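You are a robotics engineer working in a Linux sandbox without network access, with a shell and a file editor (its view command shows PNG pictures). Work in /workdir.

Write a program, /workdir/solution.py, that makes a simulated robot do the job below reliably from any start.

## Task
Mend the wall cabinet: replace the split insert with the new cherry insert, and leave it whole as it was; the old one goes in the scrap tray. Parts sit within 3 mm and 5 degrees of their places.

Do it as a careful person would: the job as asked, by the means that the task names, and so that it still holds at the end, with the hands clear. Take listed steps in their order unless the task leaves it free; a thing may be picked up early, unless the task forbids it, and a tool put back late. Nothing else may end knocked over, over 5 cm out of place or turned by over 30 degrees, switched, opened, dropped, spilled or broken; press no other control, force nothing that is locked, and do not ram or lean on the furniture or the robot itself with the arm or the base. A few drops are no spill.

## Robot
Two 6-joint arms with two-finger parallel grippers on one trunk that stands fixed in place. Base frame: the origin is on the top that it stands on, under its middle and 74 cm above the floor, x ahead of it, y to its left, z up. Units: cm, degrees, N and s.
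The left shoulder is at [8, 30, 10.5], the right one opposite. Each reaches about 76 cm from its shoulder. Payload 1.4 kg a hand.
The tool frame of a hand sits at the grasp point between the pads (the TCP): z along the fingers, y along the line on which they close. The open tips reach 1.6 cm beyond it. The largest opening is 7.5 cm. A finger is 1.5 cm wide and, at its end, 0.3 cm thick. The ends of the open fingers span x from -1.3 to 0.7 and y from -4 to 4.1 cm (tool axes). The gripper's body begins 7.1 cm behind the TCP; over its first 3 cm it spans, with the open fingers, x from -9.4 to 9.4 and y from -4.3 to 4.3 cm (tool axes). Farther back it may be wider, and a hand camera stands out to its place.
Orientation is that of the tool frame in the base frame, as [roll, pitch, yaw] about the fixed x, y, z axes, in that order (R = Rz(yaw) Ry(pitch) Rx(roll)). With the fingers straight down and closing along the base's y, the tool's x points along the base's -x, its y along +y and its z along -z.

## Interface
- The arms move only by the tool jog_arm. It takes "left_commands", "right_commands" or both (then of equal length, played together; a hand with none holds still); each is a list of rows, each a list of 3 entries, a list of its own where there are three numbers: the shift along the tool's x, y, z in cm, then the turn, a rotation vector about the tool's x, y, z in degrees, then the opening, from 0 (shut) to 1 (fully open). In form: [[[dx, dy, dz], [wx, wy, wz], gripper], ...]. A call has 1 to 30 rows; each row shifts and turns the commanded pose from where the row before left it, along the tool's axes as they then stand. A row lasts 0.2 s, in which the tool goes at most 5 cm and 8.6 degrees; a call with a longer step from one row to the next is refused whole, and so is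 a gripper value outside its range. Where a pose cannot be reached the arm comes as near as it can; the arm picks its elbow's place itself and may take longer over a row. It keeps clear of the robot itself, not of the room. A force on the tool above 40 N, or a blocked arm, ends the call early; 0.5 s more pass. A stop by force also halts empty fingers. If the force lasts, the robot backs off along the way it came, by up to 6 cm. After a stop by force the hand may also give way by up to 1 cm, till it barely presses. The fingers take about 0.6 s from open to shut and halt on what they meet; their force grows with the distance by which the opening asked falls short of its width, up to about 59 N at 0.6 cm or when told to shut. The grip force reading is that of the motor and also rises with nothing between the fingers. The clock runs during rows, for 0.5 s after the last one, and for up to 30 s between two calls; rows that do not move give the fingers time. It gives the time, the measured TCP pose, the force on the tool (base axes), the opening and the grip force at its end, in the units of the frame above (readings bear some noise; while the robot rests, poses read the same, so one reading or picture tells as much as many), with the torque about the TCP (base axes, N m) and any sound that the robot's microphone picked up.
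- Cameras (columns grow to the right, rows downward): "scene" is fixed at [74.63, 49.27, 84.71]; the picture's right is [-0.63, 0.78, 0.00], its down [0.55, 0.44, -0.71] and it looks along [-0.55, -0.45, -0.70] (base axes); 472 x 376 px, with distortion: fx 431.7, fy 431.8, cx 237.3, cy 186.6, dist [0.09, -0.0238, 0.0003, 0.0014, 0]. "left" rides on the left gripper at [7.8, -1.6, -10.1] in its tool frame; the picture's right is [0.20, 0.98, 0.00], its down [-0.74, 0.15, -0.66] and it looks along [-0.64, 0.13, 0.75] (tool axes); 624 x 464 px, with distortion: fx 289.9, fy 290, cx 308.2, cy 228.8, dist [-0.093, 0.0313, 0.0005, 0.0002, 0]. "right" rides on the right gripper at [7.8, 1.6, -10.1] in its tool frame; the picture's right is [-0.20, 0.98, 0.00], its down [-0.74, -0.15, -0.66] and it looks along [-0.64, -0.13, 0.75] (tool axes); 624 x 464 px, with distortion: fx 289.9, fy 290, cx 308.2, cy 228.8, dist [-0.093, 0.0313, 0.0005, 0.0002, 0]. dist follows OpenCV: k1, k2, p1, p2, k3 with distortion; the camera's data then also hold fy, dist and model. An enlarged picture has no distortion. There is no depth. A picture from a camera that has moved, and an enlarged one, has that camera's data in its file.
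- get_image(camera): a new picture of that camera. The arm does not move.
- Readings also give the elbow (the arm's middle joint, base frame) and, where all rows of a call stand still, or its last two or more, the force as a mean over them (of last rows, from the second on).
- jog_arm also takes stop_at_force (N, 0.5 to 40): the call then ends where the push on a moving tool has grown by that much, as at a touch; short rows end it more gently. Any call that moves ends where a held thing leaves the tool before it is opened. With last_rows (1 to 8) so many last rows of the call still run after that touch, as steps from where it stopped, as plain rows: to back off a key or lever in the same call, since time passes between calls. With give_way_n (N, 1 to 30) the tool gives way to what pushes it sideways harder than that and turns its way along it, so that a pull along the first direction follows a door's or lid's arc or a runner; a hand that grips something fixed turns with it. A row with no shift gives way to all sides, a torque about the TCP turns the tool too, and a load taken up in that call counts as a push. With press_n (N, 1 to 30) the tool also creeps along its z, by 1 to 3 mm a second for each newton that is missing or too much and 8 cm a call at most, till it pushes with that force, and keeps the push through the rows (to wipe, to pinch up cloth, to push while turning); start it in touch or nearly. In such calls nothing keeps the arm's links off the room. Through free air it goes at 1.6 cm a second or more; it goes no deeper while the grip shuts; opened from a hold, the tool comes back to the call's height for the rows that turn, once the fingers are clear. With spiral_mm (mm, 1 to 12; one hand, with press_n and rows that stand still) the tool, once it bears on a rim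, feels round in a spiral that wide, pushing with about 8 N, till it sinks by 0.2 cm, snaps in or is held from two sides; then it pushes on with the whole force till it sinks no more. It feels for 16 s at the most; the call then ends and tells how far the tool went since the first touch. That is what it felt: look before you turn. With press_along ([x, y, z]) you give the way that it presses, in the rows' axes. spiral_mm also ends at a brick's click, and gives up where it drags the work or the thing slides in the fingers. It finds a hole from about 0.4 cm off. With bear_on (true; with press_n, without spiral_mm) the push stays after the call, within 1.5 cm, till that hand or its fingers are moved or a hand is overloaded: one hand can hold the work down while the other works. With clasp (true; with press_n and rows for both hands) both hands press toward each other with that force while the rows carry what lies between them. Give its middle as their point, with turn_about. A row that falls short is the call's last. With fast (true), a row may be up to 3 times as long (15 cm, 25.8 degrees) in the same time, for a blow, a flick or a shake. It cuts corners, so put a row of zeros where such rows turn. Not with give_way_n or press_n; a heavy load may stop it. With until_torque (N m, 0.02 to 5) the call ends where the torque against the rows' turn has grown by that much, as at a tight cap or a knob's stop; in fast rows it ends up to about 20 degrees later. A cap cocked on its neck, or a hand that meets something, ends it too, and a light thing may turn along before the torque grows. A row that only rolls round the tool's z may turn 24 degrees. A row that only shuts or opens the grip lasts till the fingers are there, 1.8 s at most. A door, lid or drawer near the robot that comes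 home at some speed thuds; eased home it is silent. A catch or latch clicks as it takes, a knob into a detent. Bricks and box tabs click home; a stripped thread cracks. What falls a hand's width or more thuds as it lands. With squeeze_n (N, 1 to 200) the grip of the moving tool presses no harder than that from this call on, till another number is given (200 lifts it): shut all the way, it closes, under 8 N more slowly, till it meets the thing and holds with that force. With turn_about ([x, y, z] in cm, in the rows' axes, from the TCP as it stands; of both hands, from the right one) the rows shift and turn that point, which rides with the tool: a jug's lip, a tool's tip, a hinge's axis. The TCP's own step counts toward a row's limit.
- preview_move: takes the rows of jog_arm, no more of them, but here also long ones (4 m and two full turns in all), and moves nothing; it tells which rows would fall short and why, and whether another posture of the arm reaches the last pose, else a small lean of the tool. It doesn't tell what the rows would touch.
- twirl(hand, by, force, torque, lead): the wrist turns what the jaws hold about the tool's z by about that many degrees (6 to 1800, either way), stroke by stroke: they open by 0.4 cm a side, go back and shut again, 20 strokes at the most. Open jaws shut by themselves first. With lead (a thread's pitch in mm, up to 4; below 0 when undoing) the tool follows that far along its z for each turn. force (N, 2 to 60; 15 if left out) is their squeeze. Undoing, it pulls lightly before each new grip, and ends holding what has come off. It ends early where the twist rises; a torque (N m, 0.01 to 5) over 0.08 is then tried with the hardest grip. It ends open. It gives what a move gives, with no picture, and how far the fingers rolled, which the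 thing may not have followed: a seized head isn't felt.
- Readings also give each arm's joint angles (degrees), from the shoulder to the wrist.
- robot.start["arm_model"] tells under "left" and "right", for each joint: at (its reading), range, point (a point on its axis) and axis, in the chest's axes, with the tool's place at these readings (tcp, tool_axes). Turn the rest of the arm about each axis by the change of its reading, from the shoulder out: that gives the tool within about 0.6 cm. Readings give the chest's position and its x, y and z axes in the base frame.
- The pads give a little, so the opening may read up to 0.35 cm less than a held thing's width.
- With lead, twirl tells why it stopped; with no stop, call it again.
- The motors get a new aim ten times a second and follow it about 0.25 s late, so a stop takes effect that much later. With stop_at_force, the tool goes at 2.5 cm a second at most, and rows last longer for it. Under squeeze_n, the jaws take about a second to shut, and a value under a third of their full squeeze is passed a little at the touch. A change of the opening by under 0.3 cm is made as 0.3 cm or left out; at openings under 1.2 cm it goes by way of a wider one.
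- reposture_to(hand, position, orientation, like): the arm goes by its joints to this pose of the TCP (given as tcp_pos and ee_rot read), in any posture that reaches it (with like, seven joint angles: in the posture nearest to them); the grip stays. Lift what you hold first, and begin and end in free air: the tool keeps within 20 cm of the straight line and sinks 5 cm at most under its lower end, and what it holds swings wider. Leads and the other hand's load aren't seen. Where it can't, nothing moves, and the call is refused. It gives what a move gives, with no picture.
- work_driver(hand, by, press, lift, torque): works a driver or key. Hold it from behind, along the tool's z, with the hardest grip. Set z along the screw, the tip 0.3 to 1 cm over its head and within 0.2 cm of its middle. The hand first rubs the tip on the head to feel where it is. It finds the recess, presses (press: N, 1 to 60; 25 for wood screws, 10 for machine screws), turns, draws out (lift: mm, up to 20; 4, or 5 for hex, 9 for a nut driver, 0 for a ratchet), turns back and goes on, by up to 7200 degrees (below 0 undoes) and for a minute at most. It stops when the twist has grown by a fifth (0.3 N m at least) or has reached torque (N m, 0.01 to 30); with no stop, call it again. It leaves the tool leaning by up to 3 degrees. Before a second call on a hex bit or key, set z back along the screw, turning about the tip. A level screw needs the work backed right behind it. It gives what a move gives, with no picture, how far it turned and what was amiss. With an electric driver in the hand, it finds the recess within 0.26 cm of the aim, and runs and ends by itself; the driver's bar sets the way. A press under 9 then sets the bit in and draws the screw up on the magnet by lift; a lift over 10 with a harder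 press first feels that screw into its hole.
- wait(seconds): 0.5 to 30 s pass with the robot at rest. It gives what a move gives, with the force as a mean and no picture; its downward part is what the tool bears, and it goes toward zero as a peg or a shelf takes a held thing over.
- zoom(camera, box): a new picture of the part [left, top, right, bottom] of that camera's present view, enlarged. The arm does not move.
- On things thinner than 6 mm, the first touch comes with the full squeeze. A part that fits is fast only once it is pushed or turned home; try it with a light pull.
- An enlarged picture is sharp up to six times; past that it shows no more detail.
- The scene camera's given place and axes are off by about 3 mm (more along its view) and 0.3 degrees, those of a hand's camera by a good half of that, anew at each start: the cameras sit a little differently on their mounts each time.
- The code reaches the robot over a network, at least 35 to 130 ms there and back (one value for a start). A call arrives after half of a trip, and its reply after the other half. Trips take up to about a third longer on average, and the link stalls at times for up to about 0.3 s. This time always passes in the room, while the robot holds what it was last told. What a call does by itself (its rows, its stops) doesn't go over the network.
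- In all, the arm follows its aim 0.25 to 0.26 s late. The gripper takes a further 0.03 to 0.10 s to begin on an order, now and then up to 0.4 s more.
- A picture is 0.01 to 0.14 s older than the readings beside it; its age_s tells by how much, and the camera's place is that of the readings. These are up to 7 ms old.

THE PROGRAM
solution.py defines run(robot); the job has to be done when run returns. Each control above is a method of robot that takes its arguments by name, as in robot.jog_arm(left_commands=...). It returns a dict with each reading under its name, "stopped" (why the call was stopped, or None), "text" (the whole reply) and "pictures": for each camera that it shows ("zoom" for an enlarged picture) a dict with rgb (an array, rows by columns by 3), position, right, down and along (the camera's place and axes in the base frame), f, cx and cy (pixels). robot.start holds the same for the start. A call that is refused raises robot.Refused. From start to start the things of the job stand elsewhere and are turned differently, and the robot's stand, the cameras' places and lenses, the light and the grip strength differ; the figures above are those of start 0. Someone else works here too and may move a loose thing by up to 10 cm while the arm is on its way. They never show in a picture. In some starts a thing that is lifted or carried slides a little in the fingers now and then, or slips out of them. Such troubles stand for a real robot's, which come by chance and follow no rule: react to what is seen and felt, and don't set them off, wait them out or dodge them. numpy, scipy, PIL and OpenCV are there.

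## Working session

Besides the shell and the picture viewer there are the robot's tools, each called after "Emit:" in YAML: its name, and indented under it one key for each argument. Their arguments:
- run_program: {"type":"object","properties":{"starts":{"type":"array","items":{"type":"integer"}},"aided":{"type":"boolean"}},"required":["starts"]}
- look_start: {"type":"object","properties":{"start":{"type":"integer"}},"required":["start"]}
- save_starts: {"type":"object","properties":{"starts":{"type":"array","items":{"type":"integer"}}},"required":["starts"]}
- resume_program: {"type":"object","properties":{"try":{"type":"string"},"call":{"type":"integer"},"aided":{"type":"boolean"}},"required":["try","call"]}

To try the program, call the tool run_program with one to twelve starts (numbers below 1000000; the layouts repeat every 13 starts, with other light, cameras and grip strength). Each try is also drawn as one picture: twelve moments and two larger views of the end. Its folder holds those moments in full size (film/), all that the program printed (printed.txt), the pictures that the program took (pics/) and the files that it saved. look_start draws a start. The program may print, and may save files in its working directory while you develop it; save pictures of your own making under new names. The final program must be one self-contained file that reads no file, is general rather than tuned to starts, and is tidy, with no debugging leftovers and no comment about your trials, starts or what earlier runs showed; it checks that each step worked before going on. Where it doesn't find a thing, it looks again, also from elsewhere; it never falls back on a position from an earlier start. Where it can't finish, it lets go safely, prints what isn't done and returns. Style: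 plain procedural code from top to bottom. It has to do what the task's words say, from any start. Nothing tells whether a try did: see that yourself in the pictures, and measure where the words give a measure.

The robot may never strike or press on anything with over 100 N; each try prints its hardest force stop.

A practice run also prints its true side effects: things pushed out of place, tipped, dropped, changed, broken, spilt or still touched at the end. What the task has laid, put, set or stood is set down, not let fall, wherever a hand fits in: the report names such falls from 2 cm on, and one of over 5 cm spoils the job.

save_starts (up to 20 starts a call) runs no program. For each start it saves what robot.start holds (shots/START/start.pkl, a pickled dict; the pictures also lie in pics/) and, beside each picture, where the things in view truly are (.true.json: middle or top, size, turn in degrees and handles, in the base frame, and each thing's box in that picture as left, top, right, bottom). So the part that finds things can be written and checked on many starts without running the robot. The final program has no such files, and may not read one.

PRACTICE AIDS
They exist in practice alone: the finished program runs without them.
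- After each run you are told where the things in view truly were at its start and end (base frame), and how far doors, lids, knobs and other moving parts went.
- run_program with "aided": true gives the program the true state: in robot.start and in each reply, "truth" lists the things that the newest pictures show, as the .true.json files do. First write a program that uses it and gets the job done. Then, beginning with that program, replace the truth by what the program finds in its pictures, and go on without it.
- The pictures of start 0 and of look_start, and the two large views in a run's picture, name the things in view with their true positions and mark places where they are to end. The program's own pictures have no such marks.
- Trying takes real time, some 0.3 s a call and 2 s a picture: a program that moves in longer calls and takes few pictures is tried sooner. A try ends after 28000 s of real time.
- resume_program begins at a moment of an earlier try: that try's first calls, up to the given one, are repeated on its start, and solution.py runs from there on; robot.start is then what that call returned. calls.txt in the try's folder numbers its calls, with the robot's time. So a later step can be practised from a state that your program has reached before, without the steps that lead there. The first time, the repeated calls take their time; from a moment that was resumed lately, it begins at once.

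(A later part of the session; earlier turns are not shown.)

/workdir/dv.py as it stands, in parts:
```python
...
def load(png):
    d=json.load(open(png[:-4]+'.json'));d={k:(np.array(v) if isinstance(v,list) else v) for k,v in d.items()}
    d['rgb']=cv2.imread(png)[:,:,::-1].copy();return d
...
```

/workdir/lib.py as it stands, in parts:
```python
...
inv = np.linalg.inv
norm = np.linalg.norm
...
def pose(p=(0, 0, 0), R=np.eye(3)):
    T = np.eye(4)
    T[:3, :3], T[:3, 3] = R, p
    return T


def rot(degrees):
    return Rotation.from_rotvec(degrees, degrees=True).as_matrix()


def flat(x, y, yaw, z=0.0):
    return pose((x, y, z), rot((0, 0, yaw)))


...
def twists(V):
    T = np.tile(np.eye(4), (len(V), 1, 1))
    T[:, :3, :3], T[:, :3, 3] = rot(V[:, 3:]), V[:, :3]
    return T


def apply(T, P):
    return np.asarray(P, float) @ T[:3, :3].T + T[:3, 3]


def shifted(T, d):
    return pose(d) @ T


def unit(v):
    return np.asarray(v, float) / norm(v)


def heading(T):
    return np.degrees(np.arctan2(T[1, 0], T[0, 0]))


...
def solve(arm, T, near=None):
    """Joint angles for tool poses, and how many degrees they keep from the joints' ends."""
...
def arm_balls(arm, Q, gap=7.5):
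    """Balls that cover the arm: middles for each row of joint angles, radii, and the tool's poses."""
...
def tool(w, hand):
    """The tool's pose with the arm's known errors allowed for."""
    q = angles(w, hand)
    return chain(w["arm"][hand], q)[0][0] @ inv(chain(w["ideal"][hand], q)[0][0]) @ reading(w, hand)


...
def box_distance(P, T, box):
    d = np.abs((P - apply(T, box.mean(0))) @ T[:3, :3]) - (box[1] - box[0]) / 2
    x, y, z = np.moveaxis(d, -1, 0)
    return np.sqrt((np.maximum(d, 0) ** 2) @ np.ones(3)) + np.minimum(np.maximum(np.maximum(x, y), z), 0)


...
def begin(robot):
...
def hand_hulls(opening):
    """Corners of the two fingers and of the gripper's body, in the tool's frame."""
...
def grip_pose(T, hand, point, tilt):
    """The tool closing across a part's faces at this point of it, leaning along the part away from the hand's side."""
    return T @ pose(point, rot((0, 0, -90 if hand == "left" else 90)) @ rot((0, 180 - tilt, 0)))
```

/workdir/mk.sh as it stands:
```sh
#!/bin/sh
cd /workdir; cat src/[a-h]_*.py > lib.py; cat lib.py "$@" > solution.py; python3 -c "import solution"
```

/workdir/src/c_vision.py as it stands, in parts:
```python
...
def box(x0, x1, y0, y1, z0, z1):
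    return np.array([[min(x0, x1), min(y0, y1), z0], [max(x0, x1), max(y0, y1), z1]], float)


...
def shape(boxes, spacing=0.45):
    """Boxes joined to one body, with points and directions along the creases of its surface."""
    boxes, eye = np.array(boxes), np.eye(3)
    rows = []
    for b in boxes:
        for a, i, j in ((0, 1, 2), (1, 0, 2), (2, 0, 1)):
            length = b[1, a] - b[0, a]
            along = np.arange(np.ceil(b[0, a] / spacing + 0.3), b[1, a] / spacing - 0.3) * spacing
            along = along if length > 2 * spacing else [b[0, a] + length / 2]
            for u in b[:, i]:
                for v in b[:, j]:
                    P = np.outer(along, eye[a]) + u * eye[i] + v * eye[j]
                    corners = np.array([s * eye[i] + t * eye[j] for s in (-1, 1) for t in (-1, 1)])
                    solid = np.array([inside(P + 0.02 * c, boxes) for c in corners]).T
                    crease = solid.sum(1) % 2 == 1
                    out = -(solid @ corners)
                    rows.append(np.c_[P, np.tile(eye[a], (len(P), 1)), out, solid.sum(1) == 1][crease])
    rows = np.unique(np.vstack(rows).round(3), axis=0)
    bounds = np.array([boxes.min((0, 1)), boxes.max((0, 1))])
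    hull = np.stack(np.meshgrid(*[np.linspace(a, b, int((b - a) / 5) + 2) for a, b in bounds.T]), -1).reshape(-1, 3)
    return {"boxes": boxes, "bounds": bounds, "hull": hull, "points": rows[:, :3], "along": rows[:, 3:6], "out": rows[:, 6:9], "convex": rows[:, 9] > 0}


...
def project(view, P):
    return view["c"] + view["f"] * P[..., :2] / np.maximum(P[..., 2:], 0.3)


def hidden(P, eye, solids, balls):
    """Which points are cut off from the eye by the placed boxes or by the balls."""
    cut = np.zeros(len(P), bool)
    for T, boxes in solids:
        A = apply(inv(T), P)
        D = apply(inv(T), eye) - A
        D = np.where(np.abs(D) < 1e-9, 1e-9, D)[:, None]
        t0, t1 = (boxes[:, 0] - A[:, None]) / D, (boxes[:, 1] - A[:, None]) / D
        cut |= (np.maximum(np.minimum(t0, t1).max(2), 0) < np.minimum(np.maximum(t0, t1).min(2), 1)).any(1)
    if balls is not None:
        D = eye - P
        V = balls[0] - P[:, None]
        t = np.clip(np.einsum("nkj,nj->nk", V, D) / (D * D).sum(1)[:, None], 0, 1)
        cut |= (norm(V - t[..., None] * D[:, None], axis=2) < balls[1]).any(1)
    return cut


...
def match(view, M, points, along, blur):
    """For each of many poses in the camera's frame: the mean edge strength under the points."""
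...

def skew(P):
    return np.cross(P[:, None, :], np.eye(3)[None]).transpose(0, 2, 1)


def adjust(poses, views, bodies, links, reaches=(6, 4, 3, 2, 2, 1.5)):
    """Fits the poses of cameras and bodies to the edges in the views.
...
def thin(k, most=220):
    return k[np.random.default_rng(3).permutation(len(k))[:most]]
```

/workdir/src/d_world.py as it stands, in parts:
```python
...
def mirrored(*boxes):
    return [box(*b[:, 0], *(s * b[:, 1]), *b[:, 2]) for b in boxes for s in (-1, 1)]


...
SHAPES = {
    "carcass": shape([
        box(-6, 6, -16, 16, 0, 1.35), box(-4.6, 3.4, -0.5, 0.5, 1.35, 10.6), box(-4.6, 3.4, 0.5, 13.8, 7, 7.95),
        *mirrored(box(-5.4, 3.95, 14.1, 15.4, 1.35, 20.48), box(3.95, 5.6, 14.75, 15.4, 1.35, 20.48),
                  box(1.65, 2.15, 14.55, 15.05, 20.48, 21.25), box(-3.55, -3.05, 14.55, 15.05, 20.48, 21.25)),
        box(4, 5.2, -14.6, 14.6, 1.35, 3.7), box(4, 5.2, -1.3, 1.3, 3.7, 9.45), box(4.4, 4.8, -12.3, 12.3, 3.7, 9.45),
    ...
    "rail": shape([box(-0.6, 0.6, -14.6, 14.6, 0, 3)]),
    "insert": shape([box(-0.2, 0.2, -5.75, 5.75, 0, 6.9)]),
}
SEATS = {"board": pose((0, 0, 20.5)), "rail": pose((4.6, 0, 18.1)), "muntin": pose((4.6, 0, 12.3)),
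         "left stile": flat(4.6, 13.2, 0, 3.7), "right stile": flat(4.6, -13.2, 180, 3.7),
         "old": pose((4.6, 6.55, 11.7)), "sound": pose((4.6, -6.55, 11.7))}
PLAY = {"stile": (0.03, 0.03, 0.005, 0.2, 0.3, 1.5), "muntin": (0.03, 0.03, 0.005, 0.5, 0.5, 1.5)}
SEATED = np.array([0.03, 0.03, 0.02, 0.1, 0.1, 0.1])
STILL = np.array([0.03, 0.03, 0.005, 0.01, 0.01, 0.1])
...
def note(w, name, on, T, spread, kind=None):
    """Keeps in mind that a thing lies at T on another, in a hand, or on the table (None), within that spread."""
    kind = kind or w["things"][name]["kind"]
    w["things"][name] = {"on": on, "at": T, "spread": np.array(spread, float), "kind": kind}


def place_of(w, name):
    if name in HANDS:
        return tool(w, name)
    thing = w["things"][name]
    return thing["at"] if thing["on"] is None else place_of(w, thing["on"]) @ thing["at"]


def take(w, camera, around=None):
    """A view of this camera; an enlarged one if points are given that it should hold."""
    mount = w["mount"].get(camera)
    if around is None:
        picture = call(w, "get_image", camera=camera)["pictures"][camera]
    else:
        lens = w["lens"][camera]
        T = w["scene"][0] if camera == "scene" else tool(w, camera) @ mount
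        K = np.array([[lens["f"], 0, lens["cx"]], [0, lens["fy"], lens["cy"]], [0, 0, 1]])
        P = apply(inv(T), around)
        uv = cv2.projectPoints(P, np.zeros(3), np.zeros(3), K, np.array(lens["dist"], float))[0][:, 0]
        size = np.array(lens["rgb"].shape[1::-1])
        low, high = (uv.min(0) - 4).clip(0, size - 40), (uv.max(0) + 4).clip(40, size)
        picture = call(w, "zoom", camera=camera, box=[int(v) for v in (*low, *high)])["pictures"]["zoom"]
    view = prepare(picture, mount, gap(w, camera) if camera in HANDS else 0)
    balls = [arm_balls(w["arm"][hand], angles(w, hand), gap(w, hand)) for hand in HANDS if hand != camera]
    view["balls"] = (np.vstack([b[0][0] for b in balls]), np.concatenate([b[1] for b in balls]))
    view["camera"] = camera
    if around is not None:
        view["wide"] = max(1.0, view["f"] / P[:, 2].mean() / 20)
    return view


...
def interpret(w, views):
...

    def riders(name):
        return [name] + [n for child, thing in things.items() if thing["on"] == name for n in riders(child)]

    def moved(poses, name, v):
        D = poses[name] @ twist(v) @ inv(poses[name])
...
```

View /workdir/v/m.png

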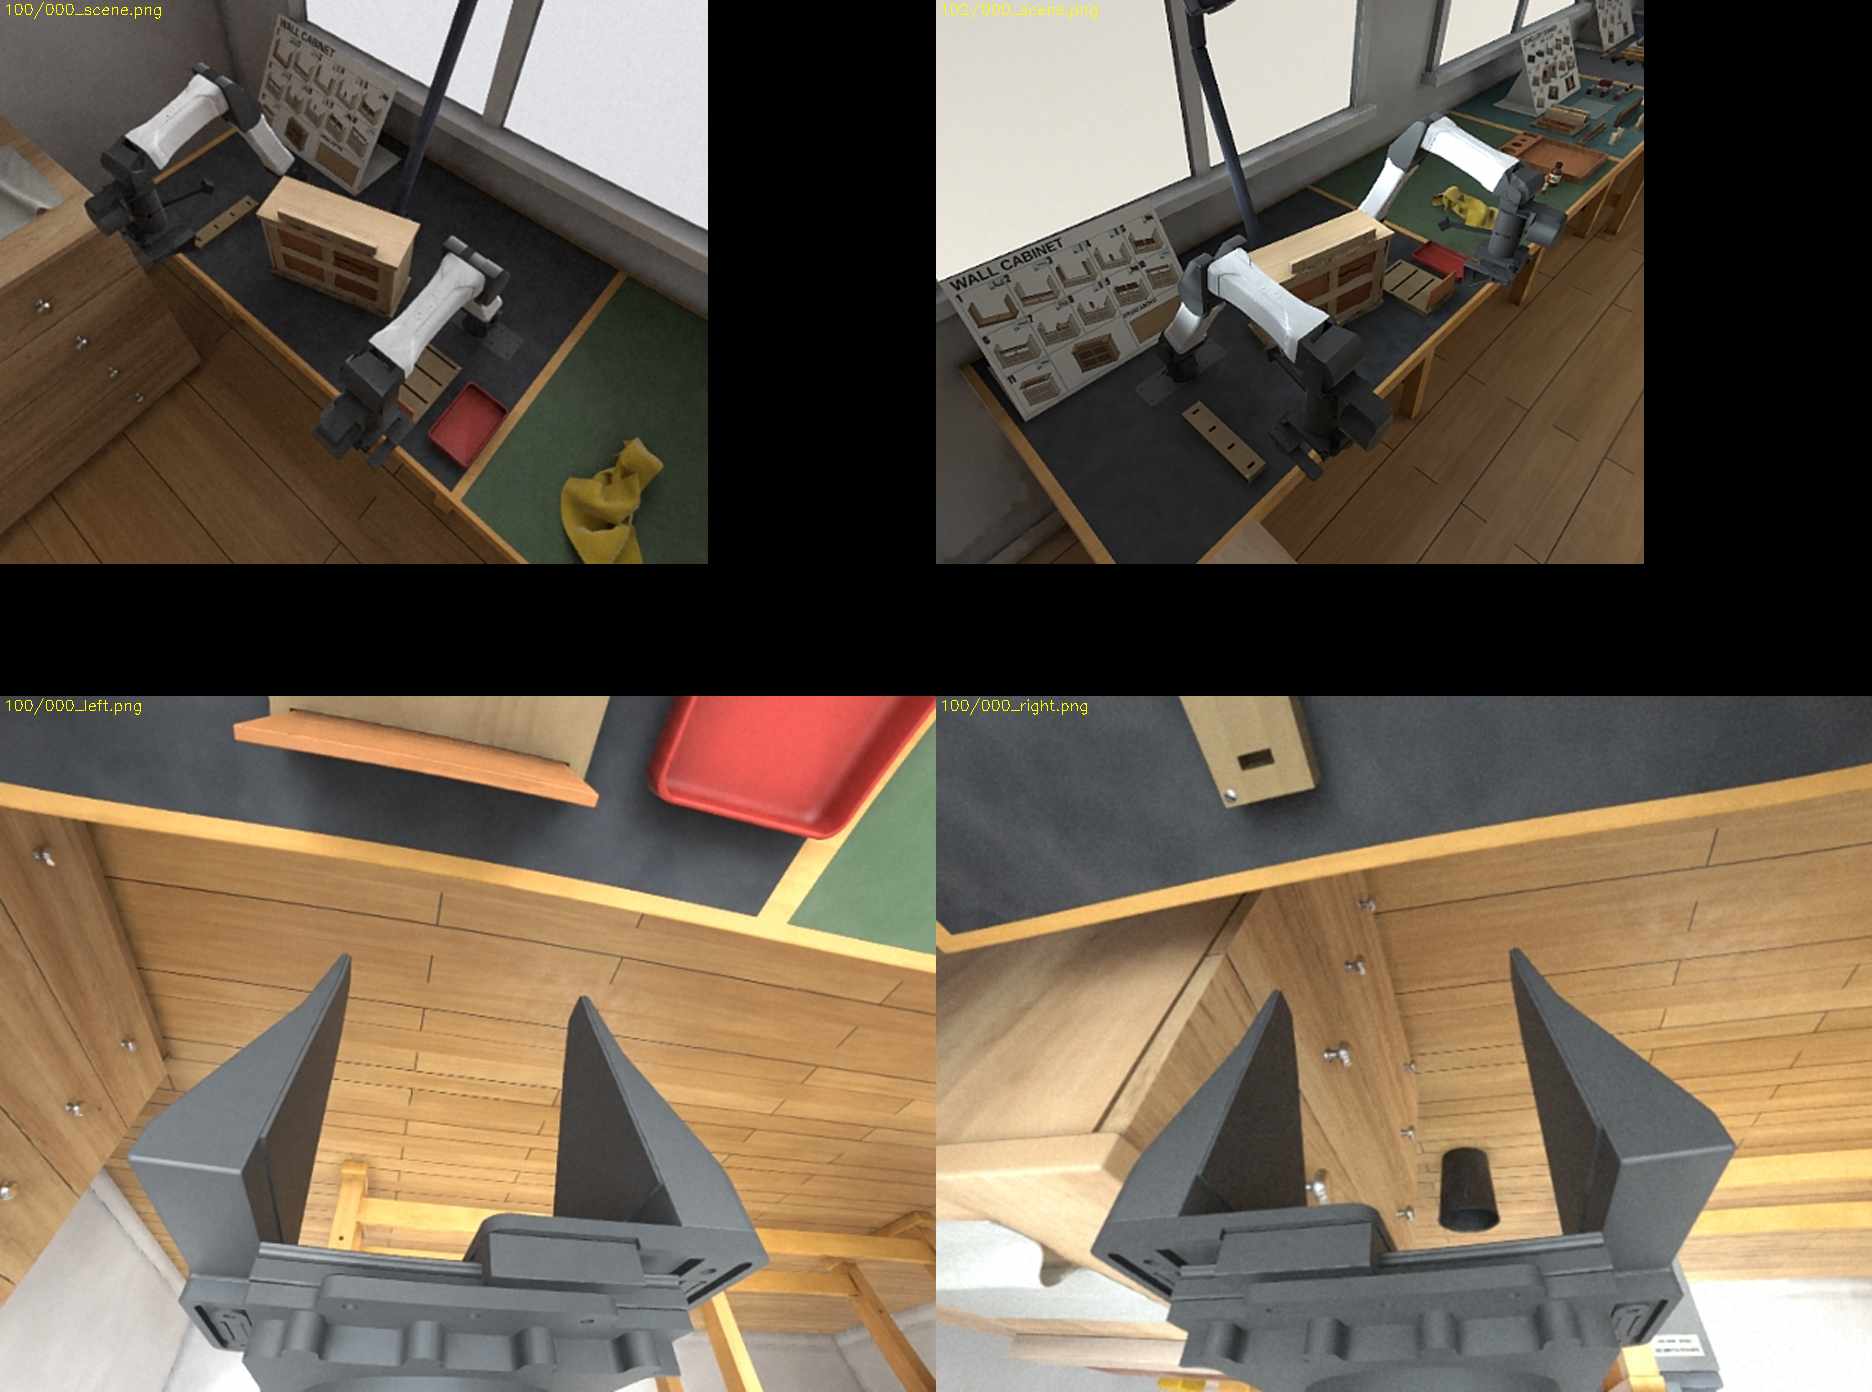

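```bash
cd /workdir && python3 - <<'EOF'
import re
s=open('src/d_world.py').read()
s=s.replace('''    "insert": shape([box(-0.2, 0.2, -5.75, 5.75, 0, 6.9)]),
''','''    "insert": shape([box(-0.2, 0.2, -5.75, 5.75, 0, 6.9)]),
    "rack": shape([box(-8.5, 8.5, -6.5, 6.5, 0, 0.3), *mirrored(box(-8.5, 8.5, 5.85, 6.5, 0.3, 1.5)),
                   *[box(a, b, -5.85, 5.85, 0.3, 1.5)
                     for a, b in ((-8.5, -7.78), (-7.22, -2.78), (-2.22, 2.22), (2.78, 7.22), (7.78, 8.5))]]),
    "tray": shape([box(-4.5, 4.5, -7.25, 7.25, 0, 0.4), *mirrored(box(-4.75, 4.75, 7.2, 7.5, 0.4, 2.2)),
                   box(-4.75, -4.45, -7.2, 7.2, 0.4, 2.2), box(4.45, 4.75, -7.2, 7.2, 0.4, 2.2)]),
''')
s=s.replace('''    def riders(name):
        return [name] + [n for child, thing in things.items() if thing["on"] == name for n in riders(child)]

''','')
s=s.replace('riders(name)','riders(w, name)')
s=s.replace('''def take(w, camera''','''def riders(w, name):
    """This thing or hand, and all that it carries."""
    return [name] + [n for child, thing in w["things"].items() if thing["on"] == name for n in riders(w, child)]


def eye(w, camera):
    return w["scene"][0] if camera == "scene" else tool(w, camera) @ w["mount"][camera]


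def take(w, camera''')
open('src/d_world.py','w').write(s)
s=open('src/c_vision.py').read()
s=s.replace('''def skew(P):
    return np.cross(P[:, None, :], np.eye(3)[None]).transpose(0, 2, 1)


''','')
s=s.replace('boxes, eye = np.array(boxes), np.eye(3)','boxes, axes = np.array(boxes), np.eye(3)').replace('eye[a]','axes[a]').replace('eye[i]','axes[i]').replace('eye[j]','axes[j]')
s=s.replace('def hidden(P, eye, solids, balls):\n    """Which points are cut off from the eye by','def hidden(P, lens, solids, balls):\n    """Which points are cut off from the lens by').replace('apply(inv(T), eye)','apply(inv(T), lens)').replace('D = eye - P','D = lens - P')
open('src/c_vision.py','w').write(s)
EOF
cat > src/e_find.py <<'EOF'


# ---------------------------------------------------------------- finding

def bare(w, view, names):
    """The view without what the arms and these things cover."""
    free, back = view["free"].astype(np.uint8), inv(eye(w, view["camera"]))
    for name in names:
        uv = project(view, apply(back @ place_of(w, name), SHAPES[w["things"][name]["kind"]]["hull"]))
        cv2.fillConvexPoly(free, cv2.convexHull(uv.clip(-9000, 9000).astype(np.int32)), 0)
    P = apply(back, view["balls"][0])
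    for uv, depth, r in zip(project(view, P), P[:, 2], view["balls"][1]):
        if depth > r:
            cv2.circle(free, tuple(int(v) for v in uv), int(0.85 * view["f"] * r / depth), 0, -1)
    return {"camera": view["camera"], "f": view["f"], "c": view["c"], "tone": view["tone"], "free": free > 0}


def sweep(w, views, name, low, high, turns, rest=np.eye(4), keep=3):
    """The likeliest places of a thing, with what rides on it, in that part of the bench and at those turns."""
    group = riders(w, name)
    parts = [(inv(place_of(w, name)) @ place_of(w, n), SHAPES[w["things"][n]["kind"]]) for n in group]
    P, D, out = (np.vstack([(body[key] @ T[:3, :3].T + (key == "points") * T[:3, 3])[body["convex"]] for T, body in parts])
                 for key in ("points", "along", "out"))
    k = thin(np.arange(len(P)), 700)
    P, D, out = P[k], D[k], out[k]
    views = [(bare(w, view, [n for n in w["things"] if n not in group]), eye(w, view["camera"])) for view in views]
    solids, shown = [(T, body["boxes"]) for T, body in parts], {}

    def score(T, V, reach, most):
        total = np.zeros(len(V))
        for view, camera in views:
            lens = apply(inv(T), camera[:3, 3])
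            key = tuple(np.round(3 * unit(lens)))
            if key not in shown:
                shown[key] = np.flatnonzero(~hidden(P + 0.02 * out, lens, solids, None))
            blur = min((1, 2, 4, 8), key=lambda b: abs(np.log(b * norm(lens) / (reach * view["f"]))))
            k = shown[key][:most]
            total += match(view, inv(camera) @ shifted(pose(), T[:3, 3] * (1, 1, 0)) @ twists(V) @ shifted(T, -T[:3, 3] * (1, 1, 0)), P[k], D[k], blur)
        return total

    def steps(shift, turn):
        return np.array([(x, y, 0, 0, 0, a) for x in shift for y in shift for a in turn])

    found, V = [], steps(np.linspace(-6.75, 6.75, 10), [0])
    for x, y in np.mgrid[low[0] + 7:high[0] + 7:15, low[1] + 7:high[1] + 7:15].reshape(2, -1).T:
        for turn in turns:
            scores = score(flat(x, y, turn) @ rest, V, 1.0, 90)
            found += [(scores[k], x + V[k, 0], y + V[k, 1], turn) for k in np.argsort(-scores)[:3]]
    for reach, count, most in ((0.5, 80, 150), (0.25, 15, 400), (0.12, 6, 400)):
        V, finer = steps(reach * np.arange(-2, 3), 3 * reach * np.arange(-2, 3)), []
        for _, x, y, turn in sorted(found, reverse=True)[:count]:
            scores = score(flat(x, y, turn) @ rest, V, reach, most)
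            finer.append((scores.max(), *((x, y, turn) + V[scores.argmax(), [0, 1, 5]])))
        found = []
        for row in sorted(finer, reverse=True):
            if all(norm(np.subtract(row, better)[1:] / (1, 1, 4)) > 1.2 for better in found):
                found.append(row)
    return [(s, flat(x, y, turn) @ rest) for s, x, y, turn in found[:keep]]
EOF
./mk.sh && cat > t_find.py <<'EOF'
import sys,pickle,json,time,numpy as np,lib as S
np.set_printoptions(precision=2,suppress=True,linewidth=200)
class R: pass
for n in map(int,sys.argv[1:]):
    r=R();r.start=pickle.load(open(f'shots/{n}/start.pkl','rb'));r.get_image=lambda camera:{'pictures':r.start['pictures']}
    w=S.begin(r)
    t=[t for t in json.load(open(f'shots/{n}/pics/000_scene.true.json'))['things'] if 'carcass' in t['name']][0]
    S.note(w,'carcass',None,S.pose(),S.NUDGED,'carcass')
    for k in S.SEATS: S.note(w,k,'carcass',S.SEATS[k],S.SEATED,k.split()[-1] if k.split()[-1] in S.SHAPES else 'insert')
    t0=time.time();v=[S.take(w,'scene')]
    f=S.sweep(w,v,'carcass',(5,-30),(35,30),np.arange(-90,90,5))
    print(n,'%.1fs'%(time.time()-t0),*['%.2f %s'%(s,np.r_[T[:2,3]-t['centre'][:2],S.heading(T)-t['yaw']+90].round(1)) for s,T in f])
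EOF
python3 t_find.py 0 1 2 3 4 5 6 7 8 9 10 11 12 > /tmp/a.txt & python3 t_find.py $(seq 100 119) > /tmp/b.txt; wait; cat /tmp/a.txt /tmp/b.txt
```

```text
0 0.6s 0.50 [ 0.4 -0.5  0. ] 0.39 [ 1.3 -0.4 -6.8] 0.38 [0.  2.3 0.6]
1 0.6s 0.49 [ 0.4  0.5 -0.2] 0.45 [15.8  5.2  7.8] 0.43 [0.7 2.9 0.4]
2 0.6s 0.48 [ 0.3 -1.1 -0.9] 0.43 [0.4 0.5 2.8] 0.41 [ 0.4  2.  -1.3]
3 0.6s 0.50 [-0.2  0.2  0.1] 0.41 [ 0.2  2.6 -0.5] 0.41 [-0.1  0.3 -5.8]
4 0.6s 0.44 [-0.5 -0.1 -1. ] 0.38 [-0.9 -0.5  3.8] 0.36 [-0.1 -0.4 -5.8]
5 0.5s 0.40 [-1.3  0.8  0. ] 0.33 [ 0.3 -0.1  7.8] 0.33 [-4.6 14.6 26. ]
6 0.5s 0.39 [-0.9  0.3  1.5] 0.37 [-1.7  2.2  1.5] 0.37 [-13.3  27.7  17.1]
7 0.6s 0.56 [ 0.7  0.5 -0.4] 0.40 [ 1.9  0.7 -7.8] 0.40 [ 2.1  3.2 -3.1]
8 0.5s 0.52 [ 0.4  0.2 -0.1] 0.52 [16.8  9.5 24.1] 0.52 [16.6 11.9 23. ]
9 0.4s 0.53 [-0.1  0.1 -0.1] 0.44 [-0.9  2.2 -1.8] 0.42 [1.  0.5 5.8]
10 0.4s 0.48 [-0.2 -1.3 -0.3] 0.39 [ 0.3 -1.3 -5.8] 0.38 [ 0.1  2.9 -0.3]
11 0.6s 0.43 [ 0.2 -0.7  1. ] 0.41 [ 0.6 -0.7  5.8] 0.39 [ 0.1 -0.3 -3.8]
12 0.6s 0.44 [-0.3  0.3 -0.4] 0.40 [-0.2  2.8  0.1] 0.37 [0.2 2.  4.8]
100 0.6s 0.58 [0.1 0.6 0.4] 0.46 [ 1.   1.2 -3.5] 0.41 [-0.6  3.7 -0.1]
101 0.6s 0.49 [-0.3 -0.8 -0.2] 0.41 [ 0.1 -0.7 -5.8] 0.40 [-0.2  2.8 -1. ]
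102 0.6s 0.39 [-0.1  1.2  0.2] 0.39 [0.2 2.3 3.2] 0.35 [ 0.7  2.9 -3.8]
103 0.5s 0.54 [-0.3 -1.3  0. ] 0.43 [-0.3  1.8  1.1] 0.42 [ 0.6 -1.2  6.8]
104 0.6s 0.54 [ 0.  -0.6  0.4] 0.43 [-0.2  2.3  0.4] 0.41 [ 0.   1.4 -3.6]
105 0.6s 0.52 [-1.2 -0.6  0.4] 0.42 [-0.8  1.  -2.1] 0.36 [-0.2 -1.  -7.8]
106 0.6s 0.49 [-0.4 -0.9  0.4] 0.41 [-0.4 -2.  -1.9] 0.40 [-1.1 -1.8  2.8]
107 0.6s 0.52 [ 0.6  0.  -0.1] 0.45 [ 0.8  0.  -5.8] 0.42 [ -1.4 -21.6  88.2]
108 0.6s 0.43 [-0.4  0.6  0.6] 0.40 [-0.1  2.1  1.2] 0.36 [ 0.   0.6 -5.8]
109 0.5s 0.53 [-0.1  0.4  0.2] 0.41 [ 1.2 -0.1  4.1] 0.40 [ 0.8  0.9 -6.8]
110 0.5s 0.56 [0.3 0.5 0.2] 0.41 [-0.6 -0.1  5.8] 0.41 [0.9 0.8 5.8]
111 0.6s 0.50 [-0.3 -1.  -0.7] 0.41 [-1.  -3.3 -0.6] 0.37 [-1.7 -0.9  6.8]
112 0.6s 0.41 [-0.7 -0.5  0. ] 0.37 [ 0.4  1.8 -0.4] 0.34 [-0.4  0.5  2.8]
113 0.5s 0.47 [ 0.   0.6 -1.6] 0.39 [-0.8  3.1 -0.4] 0.39 [ 0.4  0.8 -6.8]
114 0.5s 0.38 [-0.2  0.5  0.1] 0.32 [1.1 0.8 8.8] 0.30 [-0.2 12.8 31.4]
115 0.4s 0.44 [ 0.3 -0.5 -0.5] 0.39 [ 1.   1.  -3.8] 0.39 [-0.3 -2.2 -2.4]
116 0.4s 0.50 [-0.9  0.1  0.1] 0.44 [-0.8  2.4  0.9] 0.43 [-0.4  0.2  6.8]
117 0.5s 0.50 [ 0.6 -0.5 -0.1] 0.42 [0.4 1.4 0.3] 0.41 [0.3 3.3 0.2]
118 0.5s 0.54 [ 1.1  0.  -0.4] 0.42 [ 2.3  0.  -6.5] 0.41 [-12.7 -19.8  86.2]
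119 0.5s 0.49 [ 0.5  0.  -0.1] 0.39 [ 0.5  2.9 -0.5] 0.39 [ 1.4  0.5 -6.8]
```

```bash
cd /workdir && cat > t_world.py <<'EOF'
import sys,pickle,json,time,numpy as np,lib as S
np.set_printoptions(precision=2,suppress=True,linewidth=200)
class R: pass
def world(n):
    r=R();r.start=pickle.load(open(f'shots/{n}/start.pkl','rb'));r.get_image=lambda camera:{'pictures':r.start['pictures']}
    w=S.begin(r)
    th=[t for c in('scene','left') for t in json.load(open(f'shots/{n}/pics/000_{c}.true.json'))['things']]
    t=[t for t in th if 'carcass' in t['name']][0]
    S.note(w,'carcass',None,S.flat(*t['centre'][:2],t['yaw']-90),S.STILL,'carcass')
    for k in S.SEATS: S.note(w,k,'carcass',S.SEATS[k],S.SEATED,k.split()[-1] if k.split()[-1] in S.SHAPES else 'insert')
    x,y=(29,22.2) if n%13 in(0,2,6,12) else (29,27.2) if n%13 in(1,3,10) else (34,27.2)
    S.note(w,'rack',None,S.flat(x-7.5,y,0),S.STILL,'rack');S.note(w,'new','rack',S.pose((7.5,0,.3)),S.SEATED,'insert')
    S.note(w,'tray',None,S.flat(x-7.3,y+14.3,90),S.STILL,'tray')
    return w
EOF
cat > /tmp/t.py <<'EOF'
import sys;sys.path.insert(0,'/workdir')
from t_world import *
from lib import *
for n in (0,1,4):
    w=world(n);T=place_of(w,'tray');arm=w['arm']['left']
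    for tilt in (25,40):
      G=grip_pose(pose(),'left',(0,0,5.2),tilt)
      for flip in (0,180):
        for side in (-1,1):
            row=[]
            for inc in (90,70,60,50,40,30,20):
                P=T@pose((-side*3.6,0,.6),rot((0,side*(90-inc),0))@rot((0,0,flip)))
                Q,m=solve(arm,P@G)
                M,r,_=arm_balls(arm,Q,2.0)
                d=M[...,2]
                for nm in('tray','rack','new'):
                    for b in SHAPES[w['things'][nm]['kind']]['boxes']: d=np.minimum(d,box_distance(M,place_of(w,nm),b))
                row.append('%d:%.0f/%.1f'%(inc,m[0],(d-r).min()))
            print(n,tilt,flip,side,*row,(P@G)[:3,2])
EOF
python3 /tmp/t.py
```

```text
0 25 0 -1 90:26/2.1 70:13/2.5 60:13/2.7 50:18/2.0 40:18/0.7 30:10/-0.1 20:5/-1.5 [ 0.42  0.85 -0.31]
0 25 0 1 90:15/2.1 70:31/2.5 60:29/2.7 50:24/2.0 40:17/1.0 30:10/-0.1 20:3/-1.6 [ 0.42 -0.85 -0.31]
0 25 180 -1 90:-99/2.1 70:-99/3.3 60:-99/3.0 50:-99/2.0 40:-16/-1.3 30:-4/-3.2 20:4/-3.5 [-0.42  0.85 -0.31]
0 25 180 1 90:-99/2.2 70:-27/2.5 60:-16/2.7 50:-7/2.0 40:-5/1.0 30:-8/-0.1 20:-11/-2.1 [-0.42 -0.85 -0.31]
0 40 0 -1 90:14/2.3 70:-4/2.6 60:-5/2.8 50:-1/2.1 40:7/0.9 30:5/-0.4 20:-1/-1.7 [ 0.64  0.72 -0.26]
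0 40 0 1 90:-2/2.3 70:18/2.6 60:24/2.8 50:19/2.1 40:16/0.9 30:14/-0.4 20:9/-2.1 [ 0.64 -0.72 -0.26]
0 40 180 -1 90:-99/2.3 70:-99/3.3 60:-99/3.2 50:-28/1.7 40:-15/-0.7 30:-3/-1.8 20:-4/-3.5 [-0.64  0.72 -0.26]
0 40 180 1 90:-99/2.5 70:-99/2.7 60:-21/2.8 50:-11/2.1 40:-12/0.9 30:-14/-0.4 20:-17/-2.7 [-0.64 -0.72 -0.26]
1 25 0 -1 90:38/2.1 70:18/2.5 60:12/2.7 50:11/2.0 40:10/0.7 30:8/-0.1 20:0/-1.5 [ 0.42  0.85 -0.31]
1 25 0 1 90:22/2.1 70:30/2.5 60:24/2.7 50:18/2.0 40:10/1.0 30:2/-0.1 20:-6/-1.8 [ 0.42 -0.85 -0.31]
1 25 180 -1 90:-26/2.1 70:-99/2.8 60:-99/2.2 50:-99/2.7 40:-29/-0.7 30:-14/-4.0 20:1/-3.4 [-0.42  0.85 -0.31]
1 25 180 1 90:-99/2.3 70:-18/2.5 60:-9/2.7 50:-5/2.0 40:-9/1.0 30:-14/-0.1 20:-18/-2.2 [-0.42 -0.85 -0.31]
1 40 0 -1 90:28/2.3 70:5/2.6 60:-3/2.8 50:-7/2.1 40:-99/1.2 30:-99/2.6 20:-99/1.0 [ 0.64  0.72 -0.26]
1 40 0 1 90:8/2.3 70:28/2.6 60:24/2.8 50:21/2.1 40:16/0.9 30:8/-0.4 20:-0/-2.2 [ 0.64 -0.72 -0.26]
1 40 180 -1 90:-99/2.2 70:-99/3.4 60:-99/1.6 50:-99/1.9 40:-23/-0.2 30:-9/-1.4 20:0/-3.1 [-0.64  0.72 -0.26]
1 40 180 1 90:-99/2.4 70:-25/2.6 60:-15/2.8 50:-13/2.1 40:-16/0.9 30:-20/-0.4 20:-23/-2.7 [-0.64 -0.72 -0.26]
4 25 0 -1 90:44/2.1 70:31/2.5 60:26/2.7 50:21/2.0 40:17/0.7 30:13/-0.1 20:2/-1.5 [ 0.42  0.85 -0.31]
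4 25 0 1 90:34/2.1 70:38/2.5 60:31/2.7 50:24/2.0 40:15/1.0 30:5/-0.1 20:-5/-1.5 [ 0.42 -0.85 -0.31]
4 25 180 -1 90:-99/2.1 70:-99/3.0 60:-99/1.6 50:-99/2.7 40:-99/-0.6 30:-16/-4.2 20:-1/-3.3 [-0.42  0.85 -0.31]
4 25 180 1 90:-99/2.2 70:-24/2.5 60:-15/2.7 50:-8/2.0 40:-13/1.0 30:-18/-0.1 20:-24/-2.2 [-0.42 -0.85 -0.31]
4 40 0 -1 90:33/2.3 70:16/2.6 60:11/2.8 50:8/2.1 40:3/0.9 30:-99/0.3 20:-99/-0.6 [ 0.64  0.72 -0.26]
4 40 0 1 90:19/2.3 70:31/2.6 60:24/2.8 50:18/2.1 40:14/0.9 30:11/-0.4 20:4/-1.7 [ 0.64 -0.72 -0.26]
4 40 180 -1 90:-99/2.2 70:-99/3.5 60:-99/3.2 50:-99/1.9 40:-23/-0.2 30:-10/-1.3 20:-7/-3.1 [-0.64  0.72 -0.26]
4 40 180 1 90:-99/2.4 70:-28/2.6 60:-19/2.8 50:-18/2.1 40:-22/0.9 30:-26/-0.4 20:-99/-2.8 [-0.64 -0.72 -0.26]
```

```bash
cd /workdir && cat > /tmp/t.py <<'EOF'
import sys;sys.path.insert(0,'/workdir')
from t_world import *
from lib import *
def fine(w,hand,Q,opening,boxes):
    M,r,T=arm_balls(w['arm'][hand],Q,opening)
    keep=np.ones(len(r),bool);keep[[6,7,8,13,14,15]]=False
    F=np.vstack([np.linspace(h[i],h[j],7) for h in hand_hulls(opening)[:2] for i,j in((0,4),(1,9),(2,5),(3,5),(1,7))])
    M=np.concatenate([M[:,keep],F@T[:,:3,:3].transpose(0,2,1)+T[:,None,:3,3]],1);r=np.r_[r[keep],np.zeros(len(F))]
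    d=M[...,2]
    for A,b in boxes: d=np.minimum(d,box_distance(M,A,b))
    return (d-r).min(1)
for name,hand,skip,x,zs,ys,lift in(('old','left',('board','rail'),0,(5.2,5.7),(-3,-1.5,0,1.5),8.6),('rail','right',('board',),0,(1.7,),(-3,0,3),4.5),('board','right',(),4.6,(2.75,),(-1,0,1),4)):
  print(name)
  for n in range(13):
    w=world(n)
    boxes=[(place_of(w,k),b) for k in w['things'] if k not in skip for b in SHAPES[w['things'][k]['kind']]['boxes']]
    c=[(y,z,t) for y in ys for z in zs for t in range(20,56,3)]
    G=np.array([grip_pose(place_of(w,name),hand,(x,y,z),t) for y,z,t in c])
    Q,m=solve(w['arm'][hand],G);m2=solve(w['arm'][hand],pose((0,0,lift))@G)[1]
    cl=fine(w,hand,Q,3.0,boxes)
    s=np.minimum(m,m2)-100*(cl<(.05 if name=='board' else .4))
    print(n,*['%s m%.0f/%.0f c%.2f |'%(c[k],m[k],m2[k],cl[k]) for k in np.argsort(-s)[:4]])
EOF
python3 /tmp/t.py
```

```text
old
0 (-1.5, 5.7, 53) m37/37 c0.62 | (-1.5, 5.2, 50) m39/35 c0.49 | (-1.5, 5.7, 50) m39/34 c0.49 | (0, 5.2, 50) m36/34 c1.20 |
1 (-1.5, 5.7, 53) m32/28 c0.62 | (0, 5.2, 53) m30/27 c0.87 | (-1.5, 5.2, 50) m35/26 c0.49 | (0, 5.7, 53) m30/26 c1.12 |
2 (-1.5, 5.7, 53) m38/36 c0.62 | (0, 5.2, 53) m37/35 c0.87 | (0, 5.7, 53) m37/34 c1.12 | (-1.5, 5.2, 50) m41/33 c0.49 |
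3 (-1.5, 5.7, 53) m32/30 c0.62 | (0, 5.2, 53) m30/29 c0.87 | (0, 5.7, 53) m30/28 c1.12 | (-1.5, 5.2, 50) m35/27 c0.49 |
4 (-1.5, 5.7, 53) m34/31 c0.62 | (0, 5.2, 53) m32/30 c0.87 | (-1.5, 5.2, 50) m37/29 c0.49 | (0, 5.7, 53) m32/29 c1.12 |
5 (-1.5, 5.2, 50) m25/25 c0.49 | (-1.5, 5.7, 50) m25/25 c0.49 | (-1.5, 5.7, 44) m31/25 c0.51 | (0, 5.2, 44) m27/25 c1.30 |
6 (-1.5, 5.2, 50) m44/41 c0.49 | (-1.5, 5.7, 53) m41/41 c0.62 | (-1.5, 5.7, 50) m44/40 c0.49 | (0, 5.2, 50) m39/39 c1.20 |
7 (-1.5, 5.7, 53) m23/12 c0.62 | (-1.5, 5.2, 50) m26/12 c0.49 | (-1.5, 5.7, 50) m26/10 c0.49 | (0, 5.2, 53) m22/9 c0.87 |
8 (-1.5, 5.7, 53) m22/10 c0.62 | (-1.5, 5.2, 50) m25/9 c0.49 | (-1.5, 5.7, 50) m25/8 c0.49 | (0, 5.2, 53) m21/7 c0.87 |
9 (-1.5, 5.7, 44) m35/29 c0.51 | (-1.5, 5.2, 50) m29/29 c0.49 | (-1.5, 5.7, 50) m29/29 c0.49 | (0, 5.2, 44) m31/29 c1.30 |
10 (-1.5, 5.7, 53) m39/38 c0.62 | (0, 5.2, 53) m36/36 c0.87 | (0, 5.7, 53) m36/36 c1.12 | (-1.5, 5.2, 50) m41/35 c0.49 |
11 (-1.5, 5.7, 53) m26/18 c0.62 | (-1.5, 5.2, 50) m29/17 c0.49 | (-1.5, 5.7, 50) m29/16 c0.49 | (0, 5.2, 53) m24/15 c0.87 |
12 (-1.5, 5.7, 53) m37/34 c0.62 | (0, 5.2, 53) m35/33 c0.87 | (0, 5.7, 53) m35/32 c1.12 | (-1.5, 5.2, 50) m39/31 c0.49 |
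rail
0 (3, 1.7, 38) m30/19 c0.72 | (0, 1.7, 38) m27/17 c0.72 | (3, 1.7, 35) m26/15 c0.90 | (-3, 1.7, 38) m24/14 c0.77 |
1 (3, 1.7, 38) m36/26 c0.72 | (0, 1.7, 38) m35/25 c0.72 | (-3, 1.7, 38) m33/23 c0.77 | (3, 1.7, 35) m33/22 c0.90 |
2 (3, 1.7, 38) m30/20 c0.72 | (0, 1.7, 38) m28/18 c0.72 | (3, 1.7, 35) m27/16 c0.90 | (-3, 1.7, 38) m25/15 c0.77 |
3 (3, 1.7, 38) m35/25 c0.72 | (0, 1.7, 38) m33/23 c0.72 | (3, 1.7, 35) m31/21 c0.90 | (-3, 1.7, 38) m30/20 c0.77 |
4 (3, 1.7, 38) m35/24 c0.72 | (0, 1.7, 38) m33/23 c0.72 | (-3, 1.7, 38) m30/20 c0.77 | (3, 1.7, 35) m31/20 c0.90 |
5 (3, 1.7, 38) m30/19 c0.72 | (0, 1.7, 38) m28/17 c0.72 | (-3, 1.7, 38) m26/15 c0.77 | (3, 1.7, 35) m26/15 c0.90 |
6 (3, 1.7, 38) m23/13 c0.72 | (3, 1.7, 35) m21/10 c0.90 | (0, 1.7, 38) m19/9 c0.72 | (3, 1.7, 32) m19/8 c0.90 |
7 (3, 1.7, 38) m39/28 c0.72 | (0, 1.7, 38) m38/28 c0.72 | (-3, 1.7, 38) m37/27 c0.77 | (0, 1.7, 35) m34/24 c0.90 |
8 (3, 1.7, 38) m39/28 c0.72 | (0, 1.7, 38) m37/27 c0.72 | (-3, 1.7, 38) m35/26 c0.77 | (3, 1.7, 35) m35/24 c0.90 |
9 (3, 1.7, 38) m26/15 c0.72 | (0, 1.7, 38) m23/12 c0.72 | (3, 1.7, 35) m23/12 c0.90 | (0, 1.7, 35) m21/10 c0.90 |
10 (3, 1.7, 38) m32/22 c0.72 | (0, 1.7, 38) m30/20 c0.72 | (3, 1.7, 35) m29/19 c0.90 | (0, 1.7, 35) m27/17 c0.90 |
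11 (3, 1.7, 38) m38/28 c0.72 | (0, 1.7, 38) m38/27 c0.72 | (-3, 1.7, 38) m36/26 c0.77 | (0, 1.7, 35) m34/23 c0.90 |
12 (3, 1.7, 38) m33/23 c0.72 | (0, 1.7, 38) m31/21 c0.72 | (3, 1.7, 35) m30/19 c0.90 | (-3, 1.7, 38) m28/18 c0.77 |
board
0 (1, 2.75, 50) m33/24 c0.23 | (0, 2.75, 50) m32/22 c0.23 | (-1, 2.75, 50) m30/21 c0.23 | (1, 2.75, 47) m30/20 c0.17 |
1 (1, 2.75, 50) m41/34 c0.23 | (0, 2.75, 50) m38/33 c0.23 | (-1, 2.75, 50) m36/32 c0.23 | (1, 2.75, 47) m39/30 c0.17 |
2 (1, 2.75, 50) m34/25 c0.23 | (0, 2.75, 50) m33/24 c0.23 | (-1, 2.75, 50) m32/22 c0.23 | (1, 2.75, 47) m31/22 c0.17 |
3 (1, 2.75, 50) m36/32 c0.23 | (0, 2.75, 50) m34/30 c0.23 | (-1, 2.75, 50) m32/29 c0.23 | (1, 2.75, 47) m37/28 c0.17 |
4 (1, 2.75, 50) m40/32 c0.23 | (0, 2.75, 50) m39/31 c0.23 | (-1, 2.75, 50) m38/29 c0.23 | (1, 2.75, 47) m37/28 c0.17 |
5 (1, 2.75, 50) m35/25 c0.23 | (0, 2.75, 50) m34/24 c0.23 | (-1, 2.75, 50) m32/23 c0.23 | (1, 2.75, 47) m31/21 c0.17 |
6 (1, 2.75, 50) m21/12 c0.23 | (0, 2.75, 50) m19/10 c0.23 | (1, 2.75, 47) m19/10 c0.17 | (0, 2.75, 47) m17/8 c0.17 |
7 (1, 2.75, 50) m45/38 c0.23 | (0, 2.75, 50) m42/38 c0.23 | (-1, 2.75, 50) m39/37 c0.23 | (1, 2.75, 47) m43/34 c0.17 |
8 (1, 2.75, 50) m38/37 c0.23 | (0, 2.75, 50) m35/35 c0.23 | (1, 2.75, 47) m41/33 c0.17 | (0, 2.75, 47) m38/33 c0.17 |
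9 (1, 2.75, 50) m28/18 c0.23 | (0, 2.75, 50) m26/17 c0.23 | (1, 2.75, 47) m25/15 c0.17 | (-1, 2.75, 50) m24/15 c0.23 |
10 (1, 2.75, 50) m36/28 c0.23 | (0, 2.75, 50) m35/26 c0.23 | (-1, 2.75, 50) m33/25 c0.23 | (1, 2.75, 47) m33/24 c0.17 |
11 (1, 2.75, 50) m47/38 c0.23 | (0, 2.75, 50) m44/37 c0.23 | (-1, 2.75, 50) m42/37 c0.23 | (1, 2.75, 47) m43/33 c0.17 |
12 (1, 2.75, 50) m38/29 c0.23 | (0, 2.75, 50) m37/28 c0.23 | (-1, 2.75, 50) m35/27 c0.23 | (1, 2.75, 47) m34/25 c0.17 |
```

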